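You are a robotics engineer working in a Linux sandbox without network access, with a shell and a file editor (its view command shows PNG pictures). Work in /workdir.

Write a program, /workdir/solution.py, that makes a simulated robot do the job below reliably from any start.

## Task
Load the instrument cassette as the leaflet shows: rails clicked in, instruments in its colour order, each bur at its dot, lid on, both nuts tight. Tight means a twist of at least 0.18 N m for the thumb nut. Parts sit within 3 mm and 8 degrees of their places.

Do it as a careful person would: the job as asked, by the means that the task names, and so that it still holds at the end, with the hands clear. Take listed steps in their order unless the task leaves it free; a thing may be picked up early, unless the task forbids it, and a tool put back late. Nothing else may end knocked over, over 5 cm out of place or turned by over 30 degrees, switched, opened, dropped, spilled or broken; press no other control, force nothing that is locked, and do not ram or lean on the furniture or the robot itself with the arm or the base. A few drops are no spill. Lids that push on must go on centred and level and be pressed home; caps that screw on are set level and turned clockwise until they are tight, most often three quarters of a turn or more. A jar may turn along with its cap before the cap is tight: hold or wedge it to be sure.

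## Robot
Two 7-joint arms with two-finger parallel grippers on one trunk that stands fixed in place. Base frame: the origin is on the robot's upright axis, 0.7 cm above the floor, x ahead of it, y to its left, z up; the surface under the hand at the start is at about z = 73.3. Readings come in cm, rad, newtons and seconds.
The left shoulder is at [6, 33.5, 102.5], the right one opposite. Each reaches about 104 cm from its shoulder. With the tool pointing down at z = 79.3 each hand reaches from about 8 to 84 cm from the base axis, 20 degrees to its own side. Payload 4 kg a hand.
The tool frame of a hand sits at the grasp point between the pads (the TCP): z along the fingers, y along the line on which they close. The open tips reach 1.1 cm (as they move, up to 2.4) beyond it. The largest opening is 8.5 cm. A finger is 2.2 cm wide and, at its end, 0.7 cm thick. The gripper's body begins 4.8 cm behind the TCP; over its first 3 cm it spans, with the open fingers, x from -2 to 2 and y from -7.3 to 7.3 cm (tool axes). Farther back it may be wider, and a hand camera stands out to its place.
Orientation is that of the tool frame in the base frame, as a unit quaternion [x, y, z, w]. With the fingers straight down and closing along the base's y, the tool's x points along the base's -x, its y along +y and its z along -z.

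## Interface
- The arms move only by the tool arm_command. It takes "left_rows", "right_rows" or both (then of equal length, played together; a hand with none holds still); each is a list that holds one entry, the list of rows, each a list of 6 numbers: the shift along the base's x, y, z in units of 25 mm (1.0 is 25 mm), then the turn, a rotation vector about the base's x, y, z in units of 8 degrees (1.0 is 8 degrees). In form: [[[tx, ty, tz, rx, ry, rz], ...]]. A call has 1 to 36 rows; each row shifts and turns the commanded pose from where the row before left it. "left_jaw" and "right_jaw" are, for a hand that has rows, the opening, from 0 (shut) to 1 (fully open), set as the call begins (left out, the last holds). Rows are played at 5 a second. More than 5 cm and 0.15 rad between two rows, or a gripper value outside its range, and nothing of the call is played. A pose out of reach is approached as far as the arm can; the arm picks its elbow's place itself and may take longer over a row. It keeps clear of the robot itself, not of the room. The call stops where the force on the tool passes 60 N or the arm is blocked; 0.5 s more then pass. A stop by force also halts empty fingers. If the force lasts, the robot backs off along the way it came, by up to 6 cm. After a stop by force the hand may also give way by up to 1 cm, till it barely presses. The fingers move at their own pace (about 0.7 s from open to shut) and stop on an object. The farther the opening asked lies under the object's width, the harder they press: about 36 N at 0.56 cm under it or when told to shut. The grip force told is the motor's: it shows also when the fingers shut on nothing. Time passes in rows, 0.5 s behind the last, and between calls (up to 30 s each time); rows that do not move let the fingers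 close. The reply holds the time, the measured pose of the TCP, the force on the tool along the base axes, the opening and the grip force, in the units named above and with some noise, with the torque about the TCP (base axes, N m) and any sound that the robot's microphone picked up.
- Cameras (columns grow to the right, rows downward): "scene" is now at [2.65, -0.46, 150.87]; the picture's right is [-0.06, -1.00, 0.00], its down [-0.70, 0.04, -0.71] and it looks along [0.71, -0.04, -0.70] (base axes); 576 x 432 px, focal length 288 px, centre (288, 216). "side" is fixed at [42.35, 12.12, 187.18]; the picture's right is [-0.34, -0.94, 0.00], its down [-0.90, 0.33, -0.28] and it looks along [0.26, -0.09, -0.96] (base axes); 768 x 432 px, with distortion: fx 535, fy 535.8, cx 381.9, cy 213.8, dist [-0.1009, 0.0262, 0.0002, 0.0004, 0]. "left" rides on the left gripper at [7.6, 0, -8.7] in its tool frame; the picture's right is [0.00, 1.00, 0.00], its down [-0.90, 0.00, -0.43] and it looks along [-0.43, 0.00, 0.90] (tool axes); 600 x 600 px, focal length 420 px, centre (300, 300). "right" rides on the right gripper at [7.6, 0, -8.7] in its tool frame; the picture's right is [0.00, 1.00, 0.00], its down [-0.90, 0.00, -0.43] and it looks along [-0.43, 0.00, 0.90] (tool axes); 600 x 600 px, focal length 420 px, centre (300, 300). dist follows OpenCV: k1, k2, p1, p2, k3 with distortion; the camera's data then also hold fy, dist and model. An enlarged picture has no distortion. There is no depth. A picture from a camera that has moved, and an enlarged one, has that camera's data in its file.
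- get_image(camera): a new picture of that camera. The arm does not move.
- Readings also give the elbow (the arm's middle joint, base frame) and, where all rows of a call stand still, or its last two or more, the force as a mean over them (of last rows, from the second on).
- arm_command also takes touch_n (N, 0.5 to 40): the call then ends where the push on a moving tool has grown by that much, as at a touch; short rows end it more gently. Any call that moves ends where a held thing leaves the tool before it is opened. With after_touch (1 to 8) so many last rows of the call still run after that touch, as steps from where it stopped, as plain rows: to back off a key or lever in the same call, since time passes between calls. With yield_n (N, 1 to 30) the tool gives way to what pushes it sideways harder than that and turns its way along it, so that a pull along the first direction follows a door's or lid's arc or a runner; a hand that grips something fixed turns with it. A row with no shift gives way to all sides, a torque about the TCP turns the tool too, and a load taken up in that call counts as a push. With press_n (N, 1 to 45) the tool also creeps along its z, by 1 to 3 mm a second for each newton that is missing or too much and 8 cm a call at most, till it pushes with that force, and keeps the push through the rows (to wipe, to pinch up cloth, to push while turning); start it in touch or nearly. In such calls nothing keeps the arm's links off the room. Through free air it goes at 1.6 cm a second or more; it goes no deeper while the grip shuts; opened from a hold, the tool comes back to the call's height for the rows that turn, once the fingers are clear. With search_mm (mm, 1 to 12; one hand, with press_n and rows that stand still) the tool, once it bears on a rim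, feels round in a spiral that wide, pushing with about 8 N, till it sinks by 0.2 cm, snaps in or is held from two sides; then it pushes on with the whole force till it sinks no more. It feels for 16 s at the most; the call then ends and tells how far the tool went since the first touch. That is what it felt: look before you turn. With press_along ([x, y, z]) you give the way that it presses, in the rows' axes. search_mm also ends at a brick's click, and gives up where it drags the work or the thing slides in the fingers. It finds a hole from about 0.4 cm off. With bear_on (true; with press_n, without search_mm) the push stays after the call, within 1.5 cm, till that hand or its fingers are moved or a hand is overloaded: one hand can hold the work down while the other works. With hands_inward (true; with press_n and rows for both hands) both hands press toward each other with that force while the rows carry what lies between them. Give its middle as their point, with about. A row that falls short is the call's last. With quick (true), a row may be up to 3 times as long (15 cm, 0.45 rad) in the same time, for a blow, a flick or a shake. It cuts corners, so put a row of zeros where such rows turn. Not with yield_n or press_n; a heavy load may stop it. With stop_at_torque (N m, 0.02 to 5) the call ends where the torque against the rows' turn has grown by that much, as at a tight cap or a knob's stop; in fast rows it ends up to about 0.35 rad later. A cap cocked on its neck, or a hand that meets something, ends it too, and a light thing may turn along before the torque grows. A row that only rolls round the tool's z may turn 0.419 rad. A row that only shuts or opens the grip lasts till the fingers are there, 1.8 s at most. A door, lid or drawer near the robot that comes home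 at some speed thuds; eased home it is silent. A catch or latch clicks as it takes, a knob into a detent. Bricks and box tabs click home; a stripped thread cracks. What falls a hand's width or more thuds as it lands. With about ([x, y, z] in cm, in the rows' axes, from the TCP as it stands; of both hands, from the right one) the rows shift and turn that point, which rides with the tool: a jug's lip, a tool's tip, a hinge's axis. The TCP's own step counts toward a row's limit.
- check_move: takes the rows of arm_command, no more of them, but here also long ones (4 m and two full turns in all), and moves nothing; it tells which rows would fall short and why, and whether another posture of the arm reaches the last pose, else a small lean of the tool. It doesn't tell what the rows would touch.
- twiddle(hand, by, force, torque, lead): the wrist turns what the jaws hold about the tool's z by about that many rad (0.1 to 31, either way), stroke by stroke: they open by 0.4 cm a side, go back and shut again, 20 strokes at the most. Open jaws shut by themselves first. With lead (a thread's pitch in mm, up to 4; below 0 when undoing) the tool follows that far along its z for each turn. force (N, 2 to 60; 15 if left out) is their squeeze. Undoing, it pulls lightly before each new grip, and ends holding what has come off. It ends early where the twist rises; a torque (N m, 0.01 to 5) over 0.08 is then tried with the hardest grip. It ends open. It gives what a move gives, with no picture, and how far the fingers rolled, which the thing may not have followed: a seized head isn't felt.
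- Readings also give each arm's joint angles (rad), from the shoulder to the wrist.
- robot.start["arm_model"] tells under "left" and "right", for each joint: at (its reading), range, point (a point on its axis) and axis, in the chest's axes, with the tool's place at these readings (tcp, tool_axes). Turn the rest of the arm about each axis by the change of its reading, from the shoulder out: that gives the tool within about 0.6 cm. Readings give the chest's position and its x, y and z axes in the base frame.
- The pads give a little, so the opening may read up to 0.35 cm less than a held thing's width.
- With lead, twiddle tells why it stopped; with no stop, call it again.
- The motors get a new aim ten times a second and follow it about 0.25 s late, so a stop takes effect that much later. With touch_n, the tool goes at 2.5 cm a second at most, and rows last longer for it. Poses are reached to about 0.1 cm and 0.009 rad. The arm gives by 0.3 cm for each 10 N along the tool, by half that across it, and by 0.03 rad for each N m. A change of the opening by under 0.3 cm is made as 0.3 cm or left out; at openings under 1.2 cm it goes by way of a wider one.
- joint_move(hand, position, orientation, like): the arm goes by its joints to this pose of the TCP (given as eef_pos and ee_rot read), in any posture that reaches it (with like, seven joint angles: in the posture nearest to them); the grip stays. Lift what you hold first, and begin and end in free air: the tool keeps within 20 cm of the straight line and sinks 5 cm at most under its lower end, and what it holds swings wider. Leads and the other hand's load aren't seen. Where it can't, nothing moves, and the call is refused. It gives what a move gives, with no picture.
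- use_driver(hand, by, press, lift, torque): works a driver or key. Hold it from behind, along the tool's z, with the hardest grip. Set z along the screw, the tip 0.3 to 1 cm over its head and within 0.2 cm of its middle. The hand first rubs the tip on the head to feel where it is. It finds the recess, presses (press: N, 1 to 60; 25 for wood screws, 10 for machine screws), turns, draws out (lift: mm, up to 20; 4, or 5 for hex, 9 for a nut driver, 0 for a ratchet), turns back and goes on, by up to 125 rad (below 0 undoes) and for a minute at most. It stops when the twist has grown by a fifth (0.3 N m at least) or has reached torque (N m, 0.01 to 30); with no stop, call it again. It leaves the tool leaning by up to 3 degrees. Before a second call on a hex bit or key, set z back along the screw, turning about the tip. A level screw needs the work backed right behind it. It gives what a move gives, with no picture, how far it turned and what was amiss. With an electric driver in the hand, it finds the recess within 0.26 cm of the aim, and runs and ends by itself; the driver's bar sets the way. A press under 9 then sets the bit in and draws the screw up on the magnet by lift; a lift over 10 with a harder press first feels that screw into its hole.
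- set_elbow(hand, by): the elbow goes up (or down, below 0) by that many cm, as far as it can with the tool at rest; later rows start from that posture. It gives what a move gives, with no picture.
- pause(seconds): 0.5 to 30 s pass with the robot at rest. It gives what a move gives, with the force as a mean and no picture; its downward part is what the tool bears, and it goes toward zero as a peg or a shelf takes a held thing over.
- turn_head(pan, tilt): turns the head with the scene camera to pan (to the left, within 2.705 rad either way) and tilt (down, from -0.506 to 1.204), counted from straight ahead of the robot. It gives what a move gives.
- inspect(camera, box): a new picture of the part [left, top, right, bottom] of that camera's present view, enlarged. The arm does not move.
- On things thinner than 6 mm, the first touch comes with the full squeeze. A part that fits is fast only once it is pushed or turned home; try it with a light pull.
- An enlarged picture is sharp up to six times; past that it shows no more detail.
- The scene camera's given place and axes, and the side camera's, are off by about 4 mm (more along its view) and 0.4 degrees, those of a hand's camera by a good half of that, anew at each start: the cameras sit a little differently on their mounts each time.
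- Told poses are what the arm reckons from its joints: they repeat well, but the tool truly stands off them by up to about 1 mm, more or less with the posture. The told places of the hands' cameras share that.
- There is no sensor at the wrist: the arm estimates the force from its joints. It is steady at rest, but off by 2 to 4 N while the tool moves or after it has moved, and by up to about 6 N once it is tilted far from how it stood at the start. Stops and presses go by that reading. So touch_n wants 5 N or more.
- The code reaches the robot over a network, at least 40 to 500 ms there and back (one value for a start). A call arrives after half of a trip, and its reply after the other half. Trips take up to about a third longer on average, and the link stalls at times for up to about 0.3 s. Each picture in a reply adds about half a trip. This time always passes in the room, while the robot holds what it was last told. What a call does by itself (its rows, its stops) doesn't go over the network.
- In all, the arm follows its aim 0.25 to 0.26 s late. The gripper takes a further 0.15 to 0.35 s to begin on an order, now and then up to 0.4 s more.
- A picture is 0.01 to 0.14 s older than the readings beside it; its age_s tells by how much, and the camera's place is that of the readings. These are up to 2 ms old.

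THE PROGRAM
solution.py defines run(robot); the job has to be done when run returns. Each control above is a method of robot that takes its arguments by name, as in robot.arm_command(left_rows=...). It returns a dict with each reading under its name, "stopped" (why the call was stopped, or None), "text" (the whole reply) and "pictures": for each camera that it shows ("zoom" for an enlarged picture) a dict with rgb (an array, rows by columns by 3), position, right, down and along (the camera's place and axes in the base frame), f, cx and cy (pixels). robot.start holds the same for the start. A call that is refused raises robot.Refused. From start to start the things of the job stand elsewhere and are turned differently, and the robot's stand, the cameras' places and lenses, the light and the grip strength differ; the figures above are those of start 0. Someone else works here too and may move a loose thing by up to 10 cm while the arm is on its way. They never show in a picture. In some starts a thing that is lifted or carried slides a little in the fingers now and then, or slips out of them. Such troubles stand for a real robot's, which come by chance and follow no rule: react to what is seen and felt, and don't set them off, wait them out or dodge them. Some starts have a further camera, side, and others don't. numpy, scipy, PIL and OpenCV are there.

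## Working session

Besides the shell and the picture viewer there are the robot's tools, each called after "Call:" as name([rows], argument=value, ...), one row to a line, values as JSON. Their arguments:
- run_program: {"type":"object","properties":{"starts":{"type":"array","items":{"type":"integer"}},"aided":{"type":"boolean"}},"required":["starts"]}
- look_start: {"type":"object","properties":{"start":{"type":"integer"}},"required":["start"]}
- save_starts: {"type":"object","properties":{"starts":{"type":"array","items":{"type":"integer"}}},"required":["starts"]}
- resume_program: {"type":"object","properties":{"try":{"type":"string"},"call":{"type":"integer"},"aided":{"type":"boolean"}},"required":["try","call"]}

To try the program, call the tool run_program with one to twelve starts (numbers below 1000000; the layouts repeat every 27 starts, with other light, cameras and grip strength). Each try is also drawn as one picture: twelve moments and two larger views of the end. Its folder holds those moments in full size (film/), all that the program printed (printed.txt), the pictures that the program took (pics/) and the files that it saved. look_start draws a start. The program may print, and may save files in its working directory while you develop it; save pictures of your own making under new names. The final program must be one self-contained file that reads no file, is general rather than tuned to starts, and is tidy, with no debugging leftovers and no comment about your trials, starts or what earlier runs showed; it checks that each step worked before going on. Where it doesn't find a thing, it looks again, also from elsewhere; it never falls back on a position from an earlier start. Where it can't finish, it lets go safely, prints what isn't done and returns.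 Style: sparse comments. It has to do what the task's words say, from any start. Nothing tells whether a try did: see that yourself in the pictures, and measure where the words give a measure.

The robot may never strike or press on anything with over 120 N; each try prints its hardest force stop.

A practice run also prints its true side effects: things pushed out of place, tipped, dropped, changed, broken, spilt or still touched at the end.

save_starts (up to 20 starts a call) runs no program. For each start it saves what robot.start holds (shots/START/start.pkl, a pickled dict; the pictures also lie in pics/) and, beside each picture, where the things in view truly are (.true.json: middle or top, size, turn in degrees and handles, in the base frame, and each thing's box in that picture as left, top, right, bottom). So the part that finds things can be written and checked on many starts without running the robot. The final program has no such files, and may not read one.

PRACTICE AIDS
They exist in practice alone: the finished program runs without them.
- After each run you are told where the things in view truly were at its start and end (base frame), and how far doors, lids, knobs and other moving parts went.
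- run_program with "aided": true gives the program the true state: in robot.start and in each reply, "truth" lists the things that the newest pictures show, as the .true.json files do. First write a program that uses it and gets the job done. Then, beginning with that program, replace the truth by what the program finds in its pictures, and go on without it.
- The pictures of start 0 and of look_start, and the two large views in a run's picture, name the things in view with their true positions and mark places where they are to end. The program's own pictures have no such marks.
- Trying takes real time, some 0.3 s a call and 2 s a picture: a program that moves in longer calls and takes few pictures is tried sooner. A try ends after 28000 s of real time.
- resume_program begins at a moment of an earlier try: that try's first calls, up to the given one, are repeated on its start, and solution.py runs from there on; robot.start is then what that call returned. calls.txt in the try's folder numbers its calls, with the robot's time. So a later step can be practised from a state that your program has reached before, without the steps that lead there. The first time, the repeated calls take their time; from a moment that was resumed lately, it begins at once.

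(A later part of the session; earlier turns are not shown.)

View /workdir/tmp/o.png

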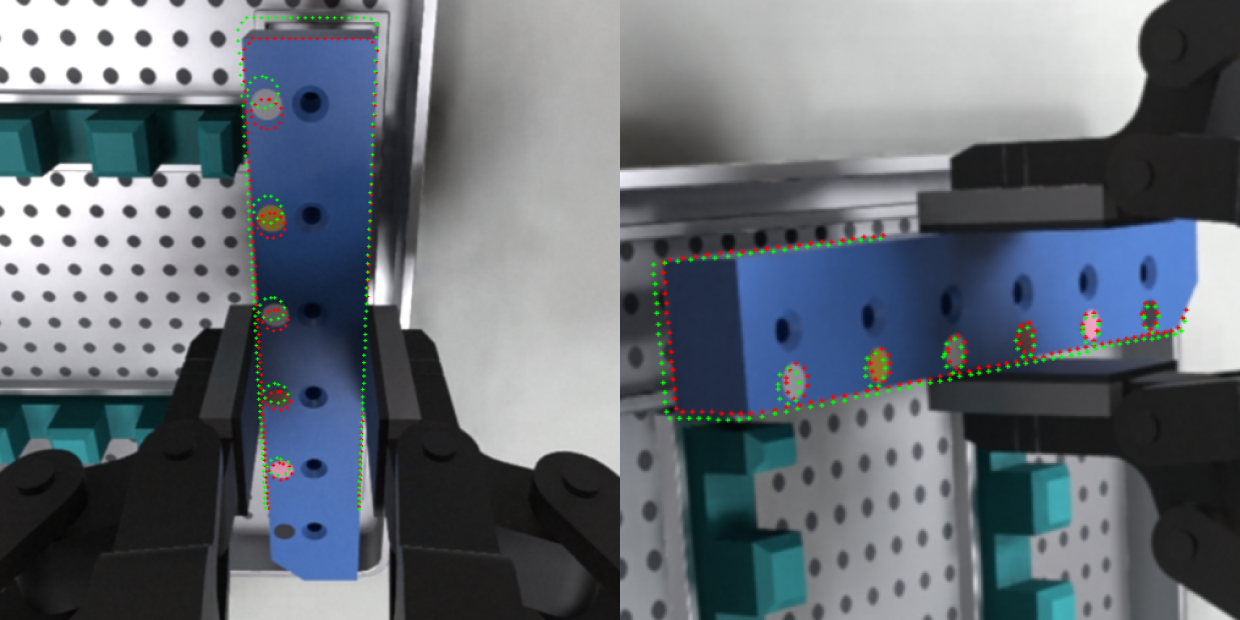

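```bash
cd /workdir && wc -l src/* && cat build.sh && cat src/g_plan.py
```

```text
  133 src/a_geometry.py
   86 src/b_shapes.py
  316 src/c_vision.py
  272 src/d_arm.py
  222 src/e_parts.py
  397 src/f_cell.py
  152 src/g_plan.py
  351 src/h_job.py
 1929 total
#!/bin/sh
# ./build.sh            -> dev build of the real run();  ./build.sh exp/x.py -> dev build with experiment's run();  ./build.sh final
cd /workdir
if [ "$1" = final ]; then cat src/[a-z]_*.py > solution.py
else (cat src/[a-z]_*.py exp/dev.py $1; echo; echo 'run = guarded(run)') > solution.py; fi
python3 -c "compile(open('solution.py').read(),'solution.py','exec')"
cd /tmp && mkdir -p lint && cp /workdir/solution.py lint/ && cd lint && python3 /workdir/tmp/lint.py; [ -f out.txt ] && cat out.txt && rm out.txt; true


# ---------------------------------------------------------------- choosing grasps

MARGIN, HOVER, RELEASE = .12, 2.5, .4


@dataclass
class Plan:
    cost: float
    arm: Arm
    grasp: np.void
    tool: np.ndarray                              # where the hand takes the part
    goal: np.ndarray                              # where the part goes
    final: bool = True                            # whether that is its seat


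class Planner:
    def __init__(self, cell, part):
        self.cell, self.part = cell, part
        self.obstacles = cell.obstacles(part, cell.cassette if part.snug else None)

    def clear(self, tools, opening, margin=MARGIN):
        hand, tools = gripper(opening), raised(tools, MARGIN + .01)
        free = hand.lowest(tools) > self.cell.table + margin
        for obstacle in self.obstacles:
            free[free] = hand.gap(tools[free], *obstacle) > margin
        return free

    @staticmethod
    def effort(arm, tools):
        lean = np.degrees(np.arccos(np.clip(-tools[:, 2, 2], -1, 1)))
        effort = (lean / 55) ** 4 + np.maximum(0, -arm.side * tools[:, 1, 3] / 25) ** 2
        possible = (lean < 72) & (norm(arm.wrist(tools), axis=1) < FARTHEST)
        effort[~possible] = np.inf
        effort[possible] += arm.posture(tools[possible])[1]
        return effort

    def picks(self, arm, pose):
        """The grasps by which the arm can take the part at that pose, each as deep as it goes."""
        table = self.part.grasps.copy()
        tools = pose @ table['pose']
        table['cost'] += self.effort(arm, tools) + 8 * tools[:, 2, 1] ** 2
        pending, done = np.isfinite(table['cost']) & (abs(tools[:, 2, 1]) < .6), np.zeros(len(table), bool)
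        for share in (0, .25, .5, .75, 1):
            for opening in np.unique(table['opening'][pending]):
                tried = np.flatnonzero(pending & (table['opening'] == opening))
                higher = raised(tools[tried], share * table['give'][tried])
                free = self.clear(higher, opening)
                table['pose'][tried[free]] = inv(pose) @ higher[free]
                table['cost'][tried[free]] += 2 * share ** 2
                pending[tried[free]], done[tried[free]] = False, True
        return table[done]

    def prospects(self, pose):
        """How well the part can be taken at that pose: up to 1 for each kind of grasp."""
        picks = np.concatenate([self.picks(arm, pose) for arm in self.cell.arms])
        return sum(1 / (1 + picks['cost'][picks['width'] == width].min()) for width in np.unique(picks['width']))

    def carry(self, arm, pose, picks, goals, coaxial=False):
        """The best way of taking the part by one of the picks and letting go of it at one of the goals."""
        if coaxial:
            picks = picks[picks['pose'][:, 2, 2] < -.999]
        pick, goal = every(np.arange(len(picks)), np.arange(len(goals)))
        tools = goals[goal] @ picks['pose'][pick]
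        costs = picks['cost'][pick] + self.effort(arm, tools) + 5 * np.maximum(0, arm.side * tools[:, 1, 2]) ** 2
        order = np.argsort(costs)[:np.isfinite(costs).sum()]
        for first in range(0, len(order), 40):
            batch = order[first:first + 40]
            widths, free = picks['width'][pick[batch]], np.zeros(len(batch), bool)
            for width in np.unique(widths):
                free[widths == width] = self.clear(tools[batch[widths == width]], width + RELEASE)
            if free.any():
                i = batch[free][0]
                return Plan(costs[i], arm, picks[pick[i]], pose @ picks['pose'][pick[i]], goals[goal[i]])
        return None

    def direct(self, pose):
        """The best plan that takes the part from that pose to its seat."""
        part = self.part
        goals = raised(self.cell.cassette.pose @ part.seat, part.let_go) @ part.symmetries
        plans = [self.carry(arm, pose, self.picks(arm, pose), goals, isinstance(part, Nut)) for arm in self.cell.arms]
        return min(filter(None, plans), key=lambda plan: plan.cost, default=None)

    def free_places(self):
        """Bare places of the table in front of the work, nearest first."""
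        cell, radius = self.cell, self.part.shape.radius
        front = min(board.centre[0] for board in cell.boards) - 16 - radius
        x, y = every((front, front - 3), cell.cassette.centre[1] + np.arange(-30, 31, 10))
        places = shift(x, y, cell.table)
        room = Shape((None, box(radius + 1, radius + 1, (0, 3))))
        for obstacle in cell.obstacles(self.part):
            places = places[room.gap(places, *obstacle) > 0]
        places = places[np.unique(places[:, 1, 3], return_index=True)[1]]
        return sorted(places, key=lambda place: apart(place, self.part.pose)[0] + apart(place, cell.cassette.pose)[0])

    def staged(self, pose):
        """The best plan that puts the part down where it can then be taken to its seat."""
        part, best = self.part, None
        picks = [(arm, self.picks(arm, pose)) for arm in self.cell.arms]
        for place in self.free_places():
            for (rank, rest), yaw in itertools.product(enumerate(part.rests), ALL_ROUND[::3]):
                resting = turn('z', yaw) @ rest @ shift(*-part.shape.middle)
                resting = place @ raised(resting, -part.shape.lowest(resting))
                goals = resting @ (part.symmetries if isinstance(part, Round) else np.eye(4)[None])
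                plans = [self.carry(arm, pose, table, raised(goals, .05)) for arm, table in picks]
                plan = min(filter(None, plans), key=lambda plan: plan.cost, default=None)
                if plan and (not best or plan.cost + rank < best.cost):
                    onward = plan if part.seat is None else self.direct(resting)
                    plan.cost += rank + 2 + (onward.cost if onward else 50 - 5 * self.prospects(resting))
                    plan.final = False
                    best = plan if not best or plan.cost < best.cost else best
            if best and best.cost < 30:
                break
        return best

    def best(self):
        plans = [self.direct(self.part.pose)]
        if not plans[0] or plans[0].cost > 4:
            plans.append(self.staged(self.part.pose))
        return min(filter(None, plans), key=lambda plan: plan.cost, default=None)

    def stroke(self):
        """The arm, and the two ends of a stroke of its shut fingers, that rolls the part toward the open."""
        part, options = self.part, []
        radius = part.shape.halves[0, 1]
        top = shift(*apply(part.pose, part.shape.centres)[0] + radius * UP) @ turn('z', heading(part.pose[:3, part.long_axis]))
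        lead, along, tilt, yaw, lean = every(np.arange(-.3, .5, .1), (0, -.4, .4), (0, -10, 10, -20, 20), (0, 180),
                                             (0, -15, 15, -30, 30, -40, 40))
        for arm, way in itertools.product(self.cell.arms, (1, -1)):
            def rolled(pose, distance):
                return top @ shift(0, way * distance, 0) @ inv(top) @ pose

            distance = lead + .6
            starts = (top @ turn('x', tilt) @ shift(along, -way * lead, 0) @ turn('z', yaw) @ turn('y', lean) @ DOWN
                      @ shift(-.8 * np.sign(lean), 0, -fingertip(0)))
            ends = rolled(starts, 2 * distance)
            costs = np.maximum(self.effort(arm, starts), self.effort(arm, ends))
            costs += abs(along) + abs(tilt) / 10 + abs(lean) / 30 - 2 * distance
            costs[~(self.clear(starts, 0, .03) & self.clear(ends, 0, .03))] = np.inf
            track = rolled(raised(part.pose, .4), np.array([.5, 1, 1.5, 2]))
            free = np.min([part.shape.gap(track, *obstacle) for obstacle in self.obstacles], axis=0) > -.1
            for place in part.dead_ends:
                free &= norm((apply(track, [part.shape.middle])[:, 0] - place)[:, :2], axis=1) > .4
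            free = np.cumprod(free)
            costs -= free.sum() + 3 * max(clear and self.prospects(raised(pose, -.4)) for clear, pose in zip(free, track))
            options.append((costs.min(), arm, starts[costs.argmin()], ends[costs.argmin()]))
        cost, *stroke = min(options, key=lambda option: option[0])
        if not part.rolls or abs(part.pose[2, part.long_axis]) > .7 or np.isinf(cost):
            raise Setback(f'there is no way to grip the {part.name}')
        part.dead_ends.append(part.centre)
        return stroke
```

```bash
cd /workdir && cat src/f_cell.py
```

```text
# ---------------------------------------------------------------- the workplace: finding things

ROUGH_TABLE = 73.3
PRINTED_HUES = {'red': (-15, 13), 'orange': (15, 35), 'yellow': (38, 65), 'green': (85, 150), 'purple': (240, 300)}
DOT_TINTS = {'grey': (.93, .94, .98), 'gold': (1.09, .91, .47), 'white': (1.27, 1.25, 1.26),
             'brown': (.74, .52, .46), 'pink': (1.2, .84, .99), 'black': (.4, .4, .41)}


class Cell:
    """What is known of the table and the things on it, and how it is found out."""

    def __init__(self, robot):
        self.robot, self.readings = robot, dict(robot.start)
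        self.arms = [Arm(self, 'left'), Arm(self, 'right')]
        self.head = Camera(self, 'scene')
        self.table = ROUGH_TABLE
        self.surveyed = False
        self.fast = False                         # the part in work was heard to click in, or felt to be tight
        self.last_goal = None                     # the arm that travelled last, and where to
        self.cassette, self.leaflet = Thing('cassette', CASSETTE), Thing('leaflet', LEAFLET)
        self.boards = [Thing('plain board', PLAIN_BOARD), Thing('tool board', TOOL_BOARD)]
        self.rails = [Rail('right rail', -RAIL_Y), Rail('left rail', RAIL_Y)]
        self.block, self.lid = Block(), Lid()
        self.instruments = [Instrument(colour) for colour in PRINTED_HUES]
        self.burs = [Bur(colour) for colour in BURS]
        self.nuts = [Nut('left nut', STUD_Y), Nut('right nut', -STUD_Y)]

    @property
    def parts(self):
        return [*self.rails, self.block, *self.instruments, *self.burs, self.lid, *self.nuts]

    @property
    def travel_height(self):
        return self.table + 8

    def call(self, control, **arguments):
        reply = getattr(self.robot, control)(**arguments)
        self.readings.update(reply)
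        for sound in re.findall('snap|click|pop', str(reply.get('heard'))):
            self.fast = sound != 'pop'
        return reply

    def obstacles(self, *but):
        but += tuple(arm.held for arm in self.arms)
        return [(thing.shape, thing.pose) for thing in [self.cassette, self.leaflet, *self.boards, *self.parts]
                if thing.pose is not None and thing not in but]

    def tall_things(self):
        return [] if self.leaflet.pose is None else [(LEAFLET, self.leaflet.pose)]

    def nearest_arm(self, point):
        return min(self.arms, key=lambda arm: norm(point - arm.shoulder))

    def best_stance(self, arm, poses, costs, points, obstacles, others=None):
        """The cheapest tool pose that shows the arm the points and keeps it off these postures of the other."""
        joints, strain = arm.posture(poses)
        costs = costs + strain + .4 * abs(joints - arm.joints).max(1)
        if others is not None:
            costs += (np.maximum(0, ELBOW_ROOM + 10 - arm.room(joints, others)) / 3) ** 2
        hand = gripper(arm.opening)
        costs[hand.lowest(poses) < self.travel_height - 1] = np.inf
        best, least = None, np.inf
        for i in np.argsort(costs)[:400]:
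            if costs[i] >= least:
                break
            camera = poses[i] @ CAMERA
            local = apply(inv(camera), points)
            hidden = (abs(local[:, :2]) > .68 * local[:, 2:]).any(1)
            for shape, pose in [(hand, poses[i]), *obstacles]:
                hidden |= shape.hides(pose, camera[:3, 3], points)
            if costs[i] + 6 * hidden.mean() < least and arm.clearance(poses[i:i + 1], obstacles)[0] > 3:
                best, least = poses[i], costs[i] + 6 * hidden.mean()
        if best is None:
            raise Setback('there is no place to look from')
        return best

    @staticmethod
    def stances(target, distances, elevations):
        """Tool poses whose cameras have the target in the part of the picture that the fingers leave free."""
        distance, elevation, azimuth, roll = every(distances, elevations, ALL_ROUND, ALL_ROUND[::2])
        cameras = (shift(*target) @ turn('z', azimuth) @ turn('y', 90 - elevation) @ DOWN @ shift(0, 0, -distance)
                   @ turn('z', roll) @ turn('x', -12))
        return cameras @ inv(CAMERA), abs(distance / distances[0] - 1) * 3 + abs(elevation - elevations[0]) / 20

    def go_over(self, arm, target, distance, points=None):
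        poses, costs = self.stances(target, (distance, 1.2 * distance), (90, 80, 70, 60, 50))
        points = [target] if points is None else points
        arm.travel(self.best_stance(arm, poses, costs, points, self.tall_things()), FULL_OPENING)

    def survey(self):
        for arm in self.arms:
            arm.travel(arm.home)
        overview = self.find_boards()
        self.cassette.pose = shift(*np.mean([board.pose[:3, 3] for board in self.boards], axis=0))
        for arm, board in zip(self.arms, self.boards):
            self.cassette.pose = self.find_cassette(arm, self.cassette.pose)
            self.calibrate(arm)
            self.find_leaflet(overview)
            self.survey_board(board)
        self.read_leaflet()
        self.surveyed = True
        return True

    def find_boards(self):
        pan, tilt = self.readings['head pan, tilt']
        for aside in (0, .35, -.35):
            if aside:
                self.call('turn_head', pan=pan + aside, tilt=tilt)
            plane = self.head.look().footprint(self.table + 1)[0]
            view = self.head.look(plane[:3, 3] + (5, 0, 0), 140)
            scale, reach = 5, 70
            wood = np.uint8(likeness(view.flatten(plane, reach, scale), 'wood') > .5)
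            wood = cv2.morphologyEx(cv2.medianBlur(wood, 5), cv2.MORPH_CLOSE, np.ones((3 * scale,) * 2))
            squares = [plane @ shift(x / scale - reach, y / scale - reach, -1) @ turn('z', (45 - angle) % 90 - 45)
                       for (y, x), sides, angle in map(cv2.minAreaRect, cv2.findContours(
                           wood, cv2.RETR_EXTERNAL, cv2.CHAIN_APPROX_SIMPLE)[0])
                       if 20 * scale < min(sides) and max(sides) < 33 * scale]
            if len(squares) >= 2:
                squares = sorted(squares, key=lambda pose: apart(pose, plane)[0])[:2]
                for board, pose in zip(self.boards, sorted(squares, key=lambda pose: -pose[1, 3])):
                    board.pose = pose
                return view
        raise Setback('the boards with the parts are not in sight')

    def find_cassette(self, arm, near):
        """Looks around till it has measured the cassette, or its lid on it, from right above."""
        places = [shift(x, y, 0) @ near for x, y in ((0, 0), (-10, 0), (0, -10), (0, 10), (8, 0))] * 2
        for _ in range(len(places)):
            place = places.pop(0)
            self.go_over(arm, place[:3, 3], 30, apply(place, box(11, 11, 0)))
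            view = arm.camera.look()
            for reach, height in itertools.product((13, 20), (FLOOR, RIM + LID_TOP)[:1 + self.surveyed]):
                pose = fit_grid(view, place, height, reach=reach)
                if pose is not None and abs(pose[2, 3] - self.table) < (.6 if self.surveyed else 3):
                    if apart(pose, place)[0] < 2:
                        return pose
                    places.insert(0, levelled(pose))
                    break
        raise Setback('the cassette is not in sight')

    def calibrate(self, arm):
        """Corrects the camera's mount, so that it shows the fingers where they are and the cassette level."""
        tool, camera = arm.tool, arm.camera
        views = [camera.look(apply(tool, [(0, 4.5 * side, .2)])[0], 5.5) for side in (1, -1)]
        for view in views:
            view.blockers = []
        seen, share = best_of(fit(pads(arm.opening), tool @ shift(0, 0, z), views, (.25, .25, .3, 0, 0, 0))
                              for z in np.linspace(-1, 1, 7))
        if share < .7:
            raise Setback(f'the {arm.name} camera does not show its fingers')
        tip = apply(tool, [UP])[0]
        level = frame(Rotation.from_rotvec(np.cross(self.cassette.pose[:3, 2], UP)), tip) @ shift(*-tip)
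        change = level @ tool @ inv(seen)
        camera.correction = camera.correction @ inv(views[0].pose) @ change @ views[0].pose
        self.cassette.pose = levelled(change @ self.cassette.pose)
        self.table = self.cassette.pose[2, 3]

    def find_leaflet(self, view):
        foot = shift(*self.cassette.pose[:3, 3] + (24, 0, .3))
        starts = foot @ shift(0, np.arange(-10, 11, 4), 0) @ turn('y', 30)
        self.leaflet.pose = best_of(fit(LEAFLET, start, [view], (4, 5, .1, 0, 1.5, 6), foot) for start in starts)[0]

    def read_leaflet(self):
        """Gives each instrument its notch, from the colour bars in the leaflet's fourth picture."""
        panel, scale = self.leaflet.pose @ shift(0, 13.5, 13.5) @ turn('y', 90), 16
        for arm in (*self.arms, None):
            flat = self.head.look(panel[:3, 3], 30).flatten(panel, 8, scale)
            hue, saturation, _ = cv2.split(cv2.cvtColor(flat, cv2.COLOR_RGB2HSV))
            bars = [ndimage.gaussian_filter(np.float32(((hue - low) % 360 < high - low) & (saturation > .22)),
                                            (.3 * scale, 1.5 * scale))
                    for low, high in (PRINTED_HUES[part.colour] for part in self.instruments)]
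            places = np.array([np.unravel_index(bar.argmax(), bar.shape) for bar in bars]) / scale
            order = np.argsort(places[:, 0])
            if min(bar.max() for bar in bars) > .08 and (abs(np.diff(places[order], axis=0) - (.65, 0)) < (.4, 1.5)).all():
                self.instruments = [self.instruments[i] for i in order]
                for notch, part in zip(range(2, -3, -1), self.instruments):
                    part.seat = shift(RAIL_X + notch * NOTCH_PITCH, 0, FLOOR + 1.15) @ turn('z', 90)
                return
            if arm:
                arm.travel(arm.home)
        raise Setback('the leaflet cannot be read')

    def read_dots(self):
        """Gives each bur its hole, from the dots on the block."""
        block, arm = self.block, self.nearest_arm(self.boards[1].centre)
        dots, beside = (np.transpose(every(BLOCK_HOLES, y, 1.5)) for y in (.75, -.7))
        for distance in (24, 30, 38):
            self.go_over(arm, block.centre, distance, apply(raised(block.pose, .2), dots))
            view = arm.camera.look(block.centre, 17)
            pose = fit(BLOCK, block.pose, [view], (.2, .2, .2, .5, .5, .5))[0]
            tints = np.array([view.tint(dot, .2).ravel() / view.tint(blue, .2).ravel()[2]
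                              for dot, blue in zip(apply(pose, dots), apply(pose, beside))])
            misses = ((np.array([DOT_TINTS[part.colour] for part in self.burs])[:, None] - tints) ** 2).sum(2)
            burs, holes = linear_sum_assignment(misses)
            if np.sort(misses[burs, holes])[-2] < .12:
                for part, hole in zip(self.burs, holes):
                    part.seat = block.seat @ shift(BLOCK_HOLES[hole], 0, .3)
                return
        raise Setback('the dots on the block cannot be told apart')

    def survey_board(self, board):
        """Measures the board, and looks on and around it for the parts whose places are not known."""
        arm = self.arms[self.boards.index(board)]
        board.pose[2, 3] = self.table
        self.go_over(arm, board.centre, 38, apply(board.pose, box(16, 16, 0)))
        view = arm.camera.look()
        board.pose = best_of(fit(board.shape, board.pose, [view], (off, off, .05, 0, 0, 2 * off))
                             for off in (.5, 1, 1, 4, 4))[0]
        for part in self.parts:
            if part.pose is None and part not in self.burs:
                pose = self.guess(part, [view], board.centre)[0]
                if pose is not None and apart(pose, board.pose)[0] < 30:
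                    part.pose = pose
        if board.shape is TOOL_BOARD:
            views = [arm.camera.look(place, 24) for place in apply(board.pose, [(10, 8, 1), (10, -8, 1)])]
            board.pose = fit(TOOL_BOARD, board.pose, views, (.15, .15, .02, 0, 0, .4))[0]
            for part in self.burs:
                if part.pose is None:
                    part.pose = best_of(self.guess(part, [view], board.centre) for view in views)[0]
                    self.settle(part, view.eye, 1.5)

    def starts(self, part, view):
        """Rough poses at which the view may show the part, each with its spread, its axes and what hides it."""
        shape = part.shape
        if part.pose is not None and part.seat is not None and self.offset(part, part.pose)[0] < 1:
            yield raised(self.seat_of(part), .4), (.2, .2, .4, *[10 / shape.radius] * 3), None, self.obstacles(part)
        if isinstance(part, Bur):
            spots = spot_burs(view.without(self.obstacles(*self.boards, *self.burs)), shape, self.table + 1.1)
            if view.shows(apply(self.cassette.pose, lathe((RIM, 0), (RIM, 6)))).any():
                spots += spot_burs(view.without(self.tall_things()), shape, self.table + RIM)
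            for pose in spot_upright(view, shape, self.boards[1].pose):
                if self.has_colour(part, pose, view):
                    yield pose, (.2, .2, .1, 1.5, 1.5, 0), None, [(TOOL_BOARD, self.boards[1].pose)]
        else:
            twins = [other for other in self.parts if other is not part and other.shape is shape and other.pose is not None]
            spots = [spot for spot in spot_patches(view, shape, self.table + shape.centres[0, 2] + 1)
                     if all(norm(twin.centre[:2] - spot[:2, 3]) > 2 for twin in twins)]
        for spot, lying in itertools.product(spots, part.lies):
            lying, ray = lying @ shift(*-(shape.centres[0] if shape is NUT else shape.middle)), spot[:3, 3] - view.eye
            spot = shift(*ray / ray[2] * min(0, self.table + .8 - shape.lowest(spot @ lying))) @ spot
            yield spot @ lying, part.spread, spot, ()

    @staticmethod
    def has_colour(part, pose, view):
        head = apply(pose, part.shape.centres[:1])
        if not view.shows(head)[0]:
            return False
        tint = view.tint(head[0], .4)
        shade = 'black' if tint.max() < .45 else 'grey' if tint.max() < .93 else 'white'
        return likeness(tint, part.colour).item() > .4 and part.colour not in {'black', 'grey', 'white'} - {shade}

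    def guess(self, part, views, near):
        """The part's pose from one view or two, or None, and how good a find it is."""
        view, best, most = views[0], None, 0
        if part is self.lid:
            for spot in spot_patches(view, LID, self.table + 5):
                start = raised(spot, -4.6) @ turn('z', -90 if spot[1, 0] > 0 else 90)
                pose = fit_grid(view, start, LID_TOP)
                if pose is not None and apart(pose, start)[0] < 3:
                    return pose, 1
            return best, most
        for start, *hints in [*self.starts(part, view)] * len(views):
            pose, share = part.fit(start, views, *hints)
            afloat = np.clip(abs(part.shape.lowest(pose) - self.table - .4) - .8, 0, 2)
            merit = (share + np.mean([part.credit(pose, view) for view in views]) - .07 * afloat
                     - .003 * norm(apply(start, [part.shape.middle]) - near))
            if share > part.least_share and merit > most and (part not in self.burs or self.has_colour(part, pose, view)):
                best, most = part.tidy(pose), merit
        return best, most

    def examine(self, part):
        """Measures the part, about where it is believed to be, from two places of a camera."""
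        arm, size = self.nearest_arm(part.centre), 2 * part.shape.radius + 4
        corners, board = part.shape.points[::5], self.boards[1]
        self.go_over(arm, part.centre, max(22, 1.1 * size), apply(part.pose, corners))
        if part in self.burs and part.shape.gap(part.pose[None], TOOL_BOARD, board.pose)[0] < 3:
            seen = fit(TOOL_BOARD, board.pose, [arm.camera.look()], (.4, .4, .02, 0, 0, 1), shift(*part.centre))
            board.pose = best_of([seen, (board.pose, .65)])[0]
        for _ in range(2):
            expected = part.centre
            view = arm.camera.look(expected, size)
            part.pose = self.guess(part, [view], expected)[0]
            if part.pose is None:
                part.pose = self.guess(part, [arm.camera.look(expected, size + 20)], expected)[0]
                return False
            if norm((part.centre - expected)[:2]) < 1.5:
                break
        if part is not self.lid:
            angle, length = every(ALL_ROUND, (11, 8))
            steps = turn('z', heading(part.pose[:3, part.long_axis]) + angle)[:, :3, 0] * length[:, None]
            costs = abs(np.cos(np.radians(angle))) * 1.5 - length / 5
            arm.travel(self.best_stance(arm, shift(*steps.T) @ arm.aim, costs, apply(raised(part.pose, .3), corners),
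                                        self.obstacles(part)))
            part.pose = self.guess(part, [view, arm.camera.look(part.centre, size)], part.centre)[0]
        self.settle(part, view.eye, .5)
        return part.pose is not None

    def settle(self, part, eye, most):
        """Moves the part along the line of sight onto the table or a board, by so much at most."""
        if part.pose is None:
            return
        points, ray = apply(part.pose, part.shape.points), eye - part.centre
        ground = np.full(len(points), self.table)
        for board in self.boards:
            *outline, half_height = board.shape.halves[0]
            ground += 2 * half_height * (abs(apply(inv(board.pose), points)[:, :2]) + .3 < outline).all(1)
        sunk = (ground - points[:, 2]).max()
        if -.3 < sunk < most:
            part.pose = shift(*sunk * ray / ray[2]) @ part.pose

    def locate(self, part):
        board = self.boards[part in (self.block, *self.instruments, *self.burs)]
        near = board.centre if part.pose is None else part.centre
        for _ in range(3):
            if part.pose is not None and self.examine(part):
                return
        part.pose = None
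        if norm(near - board.centre) < 22:
            self.survey_board(board)
        if part.pose is None or not self.examine(part):
            self.search(part, near)

    def search(self, part, near):
        middle = np.mean([board.centre for board in self.boards], axis=0)
        places = middle + np.transpose(every((-22, -4, 14), np.arange(-50, 51, 20), 0))
        for place in [near, *sorted(places, key=lambda place: norm(place - near))]:
            arm = self.nearest_arm(place)
            self.go_over(arm, place, 32, place + box(10, 10, 0))
            part.pose = self.guess(part, [arm.camera.look(place, 26 + 2 * part.shape.radius)], place)[0]
            if part.pose is not None and self.examine(part):
                return
        raise Setback(f'the {part.name} is not in sight')

    def is_stuck(self, part):
        """Whether the part is a bur that stands in the wood of the rack, beside its holes."""
        x, y, _ = (inv(self.boards[1].pose) @ part.pose)[:3, 3]
        return part in self.burs and part.pose[2, 2] > .5 and abs(x - RACK_X) < .7 and .6 < abs(y - RACK_HOLES).min() < 2.2

    def base_of(self, part):
        """The thing against which the part's place is measured."""
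        return self.block if part in self.burs else self.lid if part in self.nuts else self.cassette

    def seat_of(self, part):
        """The part's final pose; of equal ones, the nearest."""
        seats = self.cassette.pose @ part.seat @ part.symmetries
        return seats[apart(seats, part.pose)[1].argmin()]

    def offset(self, part, pose):
        """How far from its seat that pose is: sideways, upward at its highest end, and in angle."""
        error = inv(self.seat_of(part)) @ pose
        ends = apply(error, part.shape.points) - part.shape.points
        angle = np.degrees(np.arccos(min(1, error[2, 2]))) if isinstance(part, Round) else apart(error, np.eye(4))[1]
        return norm(apply(error, [part.shape.middle])[0, :2]), ends[:, 2].max(), angle

    def move_work(self, pose):
        """The cassette is now at that pose, with all that is in it."""
        motion = levelled(pose) @ inv(self.cassette.pose)
        for thing in [self.cassette, *(part for part in self.parts if part.seated)]:
            thing.pose = motion @ thing.pose

    def follow_cassette(self):
        if self.surveyed:
            self.move_work(self.find_cassette(self.nearest_arm(self.cassette.centre), self.cassette.pose))

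    def register(self, arm, base):
        """The motion that takes the base from where the arm's camera shows it to where it is believed to be."""
        if base is self.block:
            held = [body for arm in self.arms for body in arm.obstacles()[1:]]
            seen, share = fit(BLOCK, base.pose, [arm.camera.look(base.centre, 18)], (.2, .2, .15, .3, .3, .5),
                              blockers=self.obstacles(base) + held)
            seen = seen if share > .55 else None
        else:
            seen = fit_grid(arm.camera.look(base.centre, 25), base.pose, LID_TOP if base is self.lid else FLOOR)
        if seen is None:
            return None
        if norm((seen - base.pose)[:2, 3]) > .65 or np.greater(apart(seen, base.pose), (1.2, 3)).any():
            raise Setback('the cassette has moved')
        return base.pose @ inv(seen)

    def post_watcher(self, holder, tools, part, pose):
        """Sets the other hand's camera on the part, as the holder will have it at the last of these tool poses."""
        watcher = holder.other
        points = apply(pose, np.transpose(every(0, 0, (.1, .6, 1.2, 1.8))) if isinstance(part, Round) else part.shape.points)
        target = points.mean(0)
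        poses, costs = self.stances(target, (30, 38), (45, 35, 55))
        poses, costs = np.concatenate([[watcher.aim], poses]), np.r_[-.5, costs]
        rays = (poses @ CAMERA)[:, :3, 3] - target
        costs += 4 * (1 - norm(np.cross(unit(rays), unit((tools[-1] @ CAMERA)[:3, 3] - target)), axis=1))
        costs += np.maximum(0, (watcher.side * tools[:, 1, 3]).max() - watcher.side * poses[:, 1, 3]) / 20
        costs[(norm(rays, axis=1) > 44) | (abs(unit(rays)[:, 2] - .68) > .2)] = np.inf
        stance = self.best_stance(watcher, poses, costs, points, [*self.obstacles(part), (gripper(2), tools[-1])],
                                  np.linspace(*holder.posture(tools)[0], 5))
        if (stance != watcher.aim).any():
            watcher.travel(stance, FULL_OPENING)
        watcher.watching = True
```

```bash
cd /workdir && cat src/h_job.py
```

```text
# ---------------------------------------------------------------- the job

ATTEMPTS = 15


class Job:
    def __init__(self, robot):
        self.cell = Cell(robot)
        self.troubles = (Setback, robot.Refused)

    def take(self, part, plan):
        cell, arm, grasp = self.cell, plan.arm, plan.grasp
        arm.travel(raised(plan.tool, HOVER), max(grasp['opening'], 3.5))
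        view = arm.camera.look(part.centre, 2 * part.shape.radius + 3)
        if part is cell.lid:
            pose = fit_grid(view, part.pose, LID_TOP)
            share = pose is not None
        else:
            pose, share = part.fit(part.pose, [view], (.2, .2, .03, 0, 0, 1.5), shift(*part.centre),
                                   [(shape, raised(pose, -.2)) for shape, pose in cell.obstacles(part)])
        if share < .55:
            raise Setback(f'the {part.name} is no longer where it was')
        part.pose = pose
        tool = pose @ grasp['pose']
        arm.move(raised(tool, 1.5), pace=.3, **arm.jaw(grasp['opening']))
        arm.push(raised(tool, -part.dip), pace=.3, touch_n=8)
        if arm.tool[2, 3] - tool[2, 3] > .3:
            raise Setback(f'the fingers met something on the way to the {part.name}')
        arm.set_opening(grasp['shut'])
        if abs(arm.opening - grasp['width'] + .1) > .35 or not arm.holds:
            raise Setback(f'the fingers did not close on the {part.name}')
        x, _, z = (inv(arm.tool) @ tool)[:3, 3]
        arm.held, arm.grip = part, shift(x, 0, z) @ inv(grasp['pose'])
        arm.move(raised(tool, 1.5), pace=.4)

    def put_down(self, arm, goal):
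        tool = goal @ inv(arm.grip)
        arm.travel(raised(tool, 1.5))
        arm.push(raised(tool, -.25), pace=.3, touch_n=8)
        self.let_go(arm)

    @staticmethod
    def let_go(arm):
        arm.held.pose, arm.held = arm.tool @ arm.grip, None
        arm.set_opening(arm.opening + RELEASE)
        across = arm.aim[:3, 1]
        arm.move(shift(*2 * unit(UP - across[2] * across)) @ arm.aim, pace=.5)
        arm.rise()

    def roll(self, arm, start, end):
        arm.travel(raised(start, 1), 0)
        arm.push(raised(start, -.3))
        arm.push(raised(end, -.3))
        arm.move(raised(end, .5), pace=.2)
        arm.rise()

    def work_loose(self, part):
        """Rocks a stuck bur between open fingers till it tips out onto its board, which a pull would lift along."""
        cell, arm = self.cell, self.cell.nearest_arm(part.centre)
        place = shift(*part.pose[:2, 3], cell.table + 3.5 + fingertip(3)) @ turn('z', heading(cell.boards[1].pose[:3, 0]))
        sways = np.array([0, 2, -2, 2.2, -2.2, 2.5, -2.5, 0])
        paths = place @ shift(0, sways, 0) @ turn('z', 8 * sways) @ turn('z', [[0], [180]]) @ DOWN
        path = paths[np.argmin(Planner.effort(arm, paths[:, 0]))]
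        arm.travel(raised(path[0], 2), 3)
        arm.push(*path, pace=.08)
        arm.rise()

    def views_of(self, part, pose, arm):
        """Views of the part by both hands, brought into line by the thing that it goes on."""
        cell, base = self.cell, self.cell.base_of(part)
        views = []
        for eye in (arm, arm.other):
            motion = cell.register(eye, base)
            if motion is None:
                continue
            if eye is arm:
                seen = inv(motion) @ base.pose
                cell.move_work(inv(motion) @ cell.cassette.pose)
                motion = base.pose @ inv(seen)
            views.append(eye.camera.look(apply(pose, [part.shape.middle])[0], 2 * part.shape.radius + 3).moved(motion))
        if not views:
            raise Setback(f'the {base.name} is not in sight')
        return views

    def measure_grip(self, arm, motion):
        """Finds how the part sits in the fingers."""
        cell, part = self.cell, arm.held
        pose = arm.tool @ arm.grip
        if part is cell.lid:
            pose = fit_grid(arm.other.camera.look(pose[:3, 3] + LID_TOP * UP, 26).moved(motion), pose, LID_TOP)
        else:
            views, blockers = self.views_of(part, pose, arm), cell.obstacles()
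            fits = [part.fit(pose, views, (.2, .1, .2, 1.5, 4, 1.5), arm.tool @ shift(0, 0, 2), blockers)]
            if fits[0][1] < .85:
                fits += [part.fit(pose, views, (.5, .15, .5, 3, 15, 3), arm.tool @ shift(0, 0, 2), blockers)
                         for _ in range(2)]
            pose, share = best_of(fits)
            pose = pose if share > .5 else None
        if pose is None:
            raise Setback(f'the {part.name} cannot be made out in the fingers')
        arm.grip = inv(arm.tool) @ pose

    def insert(self, part, plan):
        cell, arm = self.cell, plan.arm
        seat = inv(cell.cassette.pose) @ raised(plan.goal, -part.let_go)

        def tool_at(height):
            return raised(cell.cassette.pose @ seat, height) @ inv(arm.grip)

        def height():
            return arm.tool[2, 3] - tool_at(0)[2, 3]

        hover = tool_at(part.entry + 1)
        for _ in range(2):
            if not arm.other.watching:
                arm.travel(arm.home)
                cell.post_watcher(arm, np.array([arm.home, hover]), part, hover @ arm.grip)
            motion = cell.register(arm.other, cell.base_of(part))
            if motion is None and part is cell.lid:
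                raise Setback('the cassette is not in sight')
            arm.travel(hover)
            if arm.other.watching:
                break
        for _ in range(3):
            self.measure_grip(arm, motion)
            if not Planner(cell, part).clear(tool_at(part.let_go)[None], arm.opening, -.1)[0]:
                raise Setback(f'the {part.name} has slid in the fingers')
            arm.move(tool_at(part.entry + .6), pace=.3)
            arm.move(tool_at(part.entry + .25), pace=.2)
            inside = max(part.entry - .5, -.1)
            arm.push(tool_at(inside), pace=.12)
            for radius in (.12, .25):
                if height() > max(inside, 0) + .27:
                    arm.push(*shift(*lathe((-.05, radius), sides=8).T) @ arm.aim, arm.aim, pace=.1)
            if height() < max(inside, 0) + .27:
                arm.push(tool_at(part.let_go or -.2), pace=.15)
                if not isinstance(part, Bur) or height() < part.let_go + .3:
                    break
            arm.move(tool_at(part.entry + 1), pace=.4)
        else:
            raise Setback(f'the {part.name} does not go into its seat')
        if isinstance(part, Nut):
            arm.twiddle(3)
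        elif not part.let_go:
            arm.press(part.force)
        self.let_go(arm)

    def tighten(self, part, arm):
        """Runs the nut down till the twist rises, then measures the twist that it holds."""
        place = shift(*part.centre[:2], self.cell.seat_of(part)[2, 3])
        grasps = part.grasps[:len(ALL_ROUND)]
        tools, opening = place @ grasps['pose'], grasps[0]['opening']
        tool = tools[np.argmin(Planner.effort(arm, tools) + .1 * abs(arm.posture(tools)[0][:, 6]))]
        for _ in range(6):
            arm.travel(tool, opening)
            if arm.twiddle(20):
                break
        arm.travel(tool, opening)
        self.cell.fast = self.twist(arm) > TIGHT
        arm.set_opening(opening)
        arm.rise()

    def twist(self, arm):
        """The torque that shut fingers keep up while they turn past one lobe, less what is read with open ones."""
        def torques(steps):
            for _ in range(steps):
                arm.push(arm.aim @ turn('z', 2), pace=.1)
                yield arm.reading('ft_torque')[2]

        idle = np.mean([*torques(7)])
        arm.set_opening(0)
        return np.convolve([*torques(18)], np.ones(6) / 6, 'valid').max() - idle

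    def push_home(self, part, arm):
        """Presses on the part's top with shut fingers."""
        top = part.shape.points[:, 2].max()
        for x in part.press_at:
            table = from_above(0, 0, top, 0, places=(x,), yaws=ALL_ROUND if isinstance(part, Round) else (0, 180))
            tools = part.pose @ table['pose']
            costs = table['cost'] + Planner.effort(arm, tools) + apart(tools, arm.aim)[1] / 200
            tool = tools[np.argmin(costs + 5 * ~Planner(self.cell, part).clear(raised(tools, -part.let_go), 0))]
            arm.travel(raised(tool, 1), 0)
            arm.push(raised(tool, -.5), pace=.3)
            arm.press(part.force)
            arm.rise()

    def check(self, part, arm):
        """How far the part still stands above its seat, or None if it is not in it."""
        cell, seat = self.cell, self.cell.seat_of(part)
        if part is cell.lid:
            cell.go_over(arm, part.centre, 28, apply(seat, LID.points))
            pose = fit_grid(arm.camera.look(part.centre, 28), seat, LID_TOP)
            share = pose is not None
        else:
            views, blockers = self.views_of(part, seat, arm), cell.obstacles(part)
            free = part.fit(raised(seat, .1), views, (.1, .1, .25, 1.5, 1.5, .5), blockers=blockers)
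            home = part.fit(seat, views, (.1, .1, .03, .3, .3, .5), blockers=blockers)
            pose, share = home if home[1] > free[1] + .1 else free
        if share < .6:
            return None
        aside, above, angle = cell.offset(part, pose)
        if aside > part.slack or angle > 7:
            return None
        part.pose = pose
        return above

    def secure(self, part, arm):
        """Takes a part that is in its seat home, if it is not yet; tells whether it is."""
        for _ in range(4):
            above = self.check(part, arm)
            if isinstance(part, Rail) and self.cell.fast:
                return True
            if above is None:
                return False
            if above < part.leeway and (self.cell.fast or not part.locks):
                return True
            (self.tighten if isinstance(part, Nut) else self.push_home)(part, arm)
        return False

    def make_room(self, part):
        """Lays aside a loose neighbour that keeps the fingers from the part; tells whether there was one."""
        cell = self.cell
        gaps = {other: part.shape.gap(part.pose[None], other.shape, other.pose)[0] for other in cell.parts
                if other is not part and other.pose is not None and (other in cell.instruments or not other.seated)}
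        for other in sorted((other for other in gaps if gaps[other] < 1.2), key=gaps.get):
            cell.locate(other)
            plan = Planner(cell, other).staged(other.pose)
            if plan:
                other.seated = False
                self.take(other, plan)
                self.put_down(plan.arm, plan.goal)
                return True
        return False

    def load(self, part):
        """Takes the part to its seat, or a stage nearer to it; tells whether it is there."""
        cell = self.cell
        if part.seat is None:
            cell.read_dots()
        cell.locate(part)
        if np.less(cell.offset(part, part.pose), (.6, part.entry + .3, 10)).all():
            if self.secure(part, cell.nearest_arm(part.centre)):
                return True
        if cell.is_stuck(part):
            self.work_loose(part)
            return False
        planner = Planner(cell, part)
        plan = planner.best()
        if plan is None:
            if not self.make_room(part):
                self.roll(*planner.stroke())
            return False
        if not plan.final:
            self.take(part, plan)
            self.put_down(plan.arm, plan.goal)
            return False
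        hover = raised(plan.goal, part.entry + 1 - part.let_go)
        cell.post_watcher(plan.arm, np.array([plan.tool, hover @ plan.grasp['pose']]), part, hover)
        self.take(part, plan)
        self.insert(part, plan)
        return self.secure(part, plan.arm)

    def set_aside(self, arm):
        """Lays what the hand holds on a bare place the way it lay before, or else back where it was."""
        part = arm.held
        lying = turn('z', ALL_ROUND) @ shift(*-part.centre) @ part.pose
        lying = raised(lying, -np.minimum(part.shape.lowest(lying), gripper(arm.opening).lowest(lying @ inv(arm.grip))))
        goals = np.concatenate([[part.pose], *(place @ lying for place in Planner(self.cell, part).free_places())])
        tools = goals @ inv(arm.grip)
        costs = Planner.effort(arm, tools) + np.dot((.02, .005), apart(tools, arm.aim))
        self.put_down(arm, goals[np.argmin(np.r_[20, costs[1:]])])

    def free_hands(self):
        cell = self.cell
        if cell.arms[0].give_way(ELBOW_ROOM):
            cell.arms[1].give_way(2 * ELBOW_ROOM)
        for arm in cell.arms:
            if part := arm.held:
                pose = arm.tool @ arm.grip
                if not arm.holds:
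                    part.pose, arm.held = raised(pose, cell.table + .5 - part.shape.lowest(pose)), None
                elif part.seat is not None and np.less(cell.offset(part, pose)[:2], (.6, part.entry + cell.fast)).all():
                    self.let_go(arm)
                else:
                    self.set_aside(arm)
            if arm.is_low:
                arm.set_opening(arm.opening + RELEASE)
                arm.rise()

    def persist(self, what, step, *arguments):
        """Repeats the step till it tells of success, and sorts things out after each setback."""
        cell, doubt = self.cell, False
        for arm in cell.arms:
            arm.shunned.clear()
        for _ in range(ATTEMPTS):
            try:
                if doubt:
                    self.free_hands()
                    cell.follow_cassette()
                    doubt = False
                if step(*arguments):
                    return
            except self.troubles as trouble:
                print(f'{what}: {trouble}')
                doubt, (arm, goal) = True, cell.last_goal
                arm.shunned.append(goal)
        raise Setback(f'no success with the {what}')

    def review(self):
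        """Looks over the loose contents before they are covered."""
        cell, arm = self.cell, self.cell.arms[1]
        cell.go_over(arm, cell.cassette.centre, 28, apply(cell.cassette.pose, CASSETTE.points))
        cell.post_watcher(arm, np.array([arm.aim] * 2), cell.block, raised(cell.block.pose, 2))
        for part in (cell.block, *cell.instruments, *cell.burs):
            above = self.check(part, arm)
            part.seated = above is not None and above < 1.5 * part.leeway
            part.pose = cell.seat_of(part)
        return True

    def load_all(self, parts):
        while part := next((part for part in parts if not part.seated), None):
            self.cell.fast = False
            self.persist(part.name, self.load, part)
            part.seated, part.pose = True, self.cell.seat_of(part)

    def work(self):
        cell = self.cell
        self.persist('survey', cell.survey)
        contents = [*cell.rails, cell.block, *cell.instruments, *cell.burs]
        self.load_all(contents)
        self.persist('review', self.review)
        self.load_all([*contents, cell.lid, *cell.nuts])

    def withdraw(self):
        self.free_hands()
        for arm in self.cell.arms:
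            arm.travel(arm.home)
        return True


def run(robot):
    job = Job(robot)
    for stage in (job.work, lambda: job.persist('withdrawal', job.withdraw)):
        try:
            stage()
        except Setback as trouble:
            print(f'Gave up: {trouble}.')
    missing = [part.name for part in job.cell.parts if not part.seated]
    print(f'Not done: {", ".join(missing)}.' if missing else 'The cassette is loaded and closed.')
```

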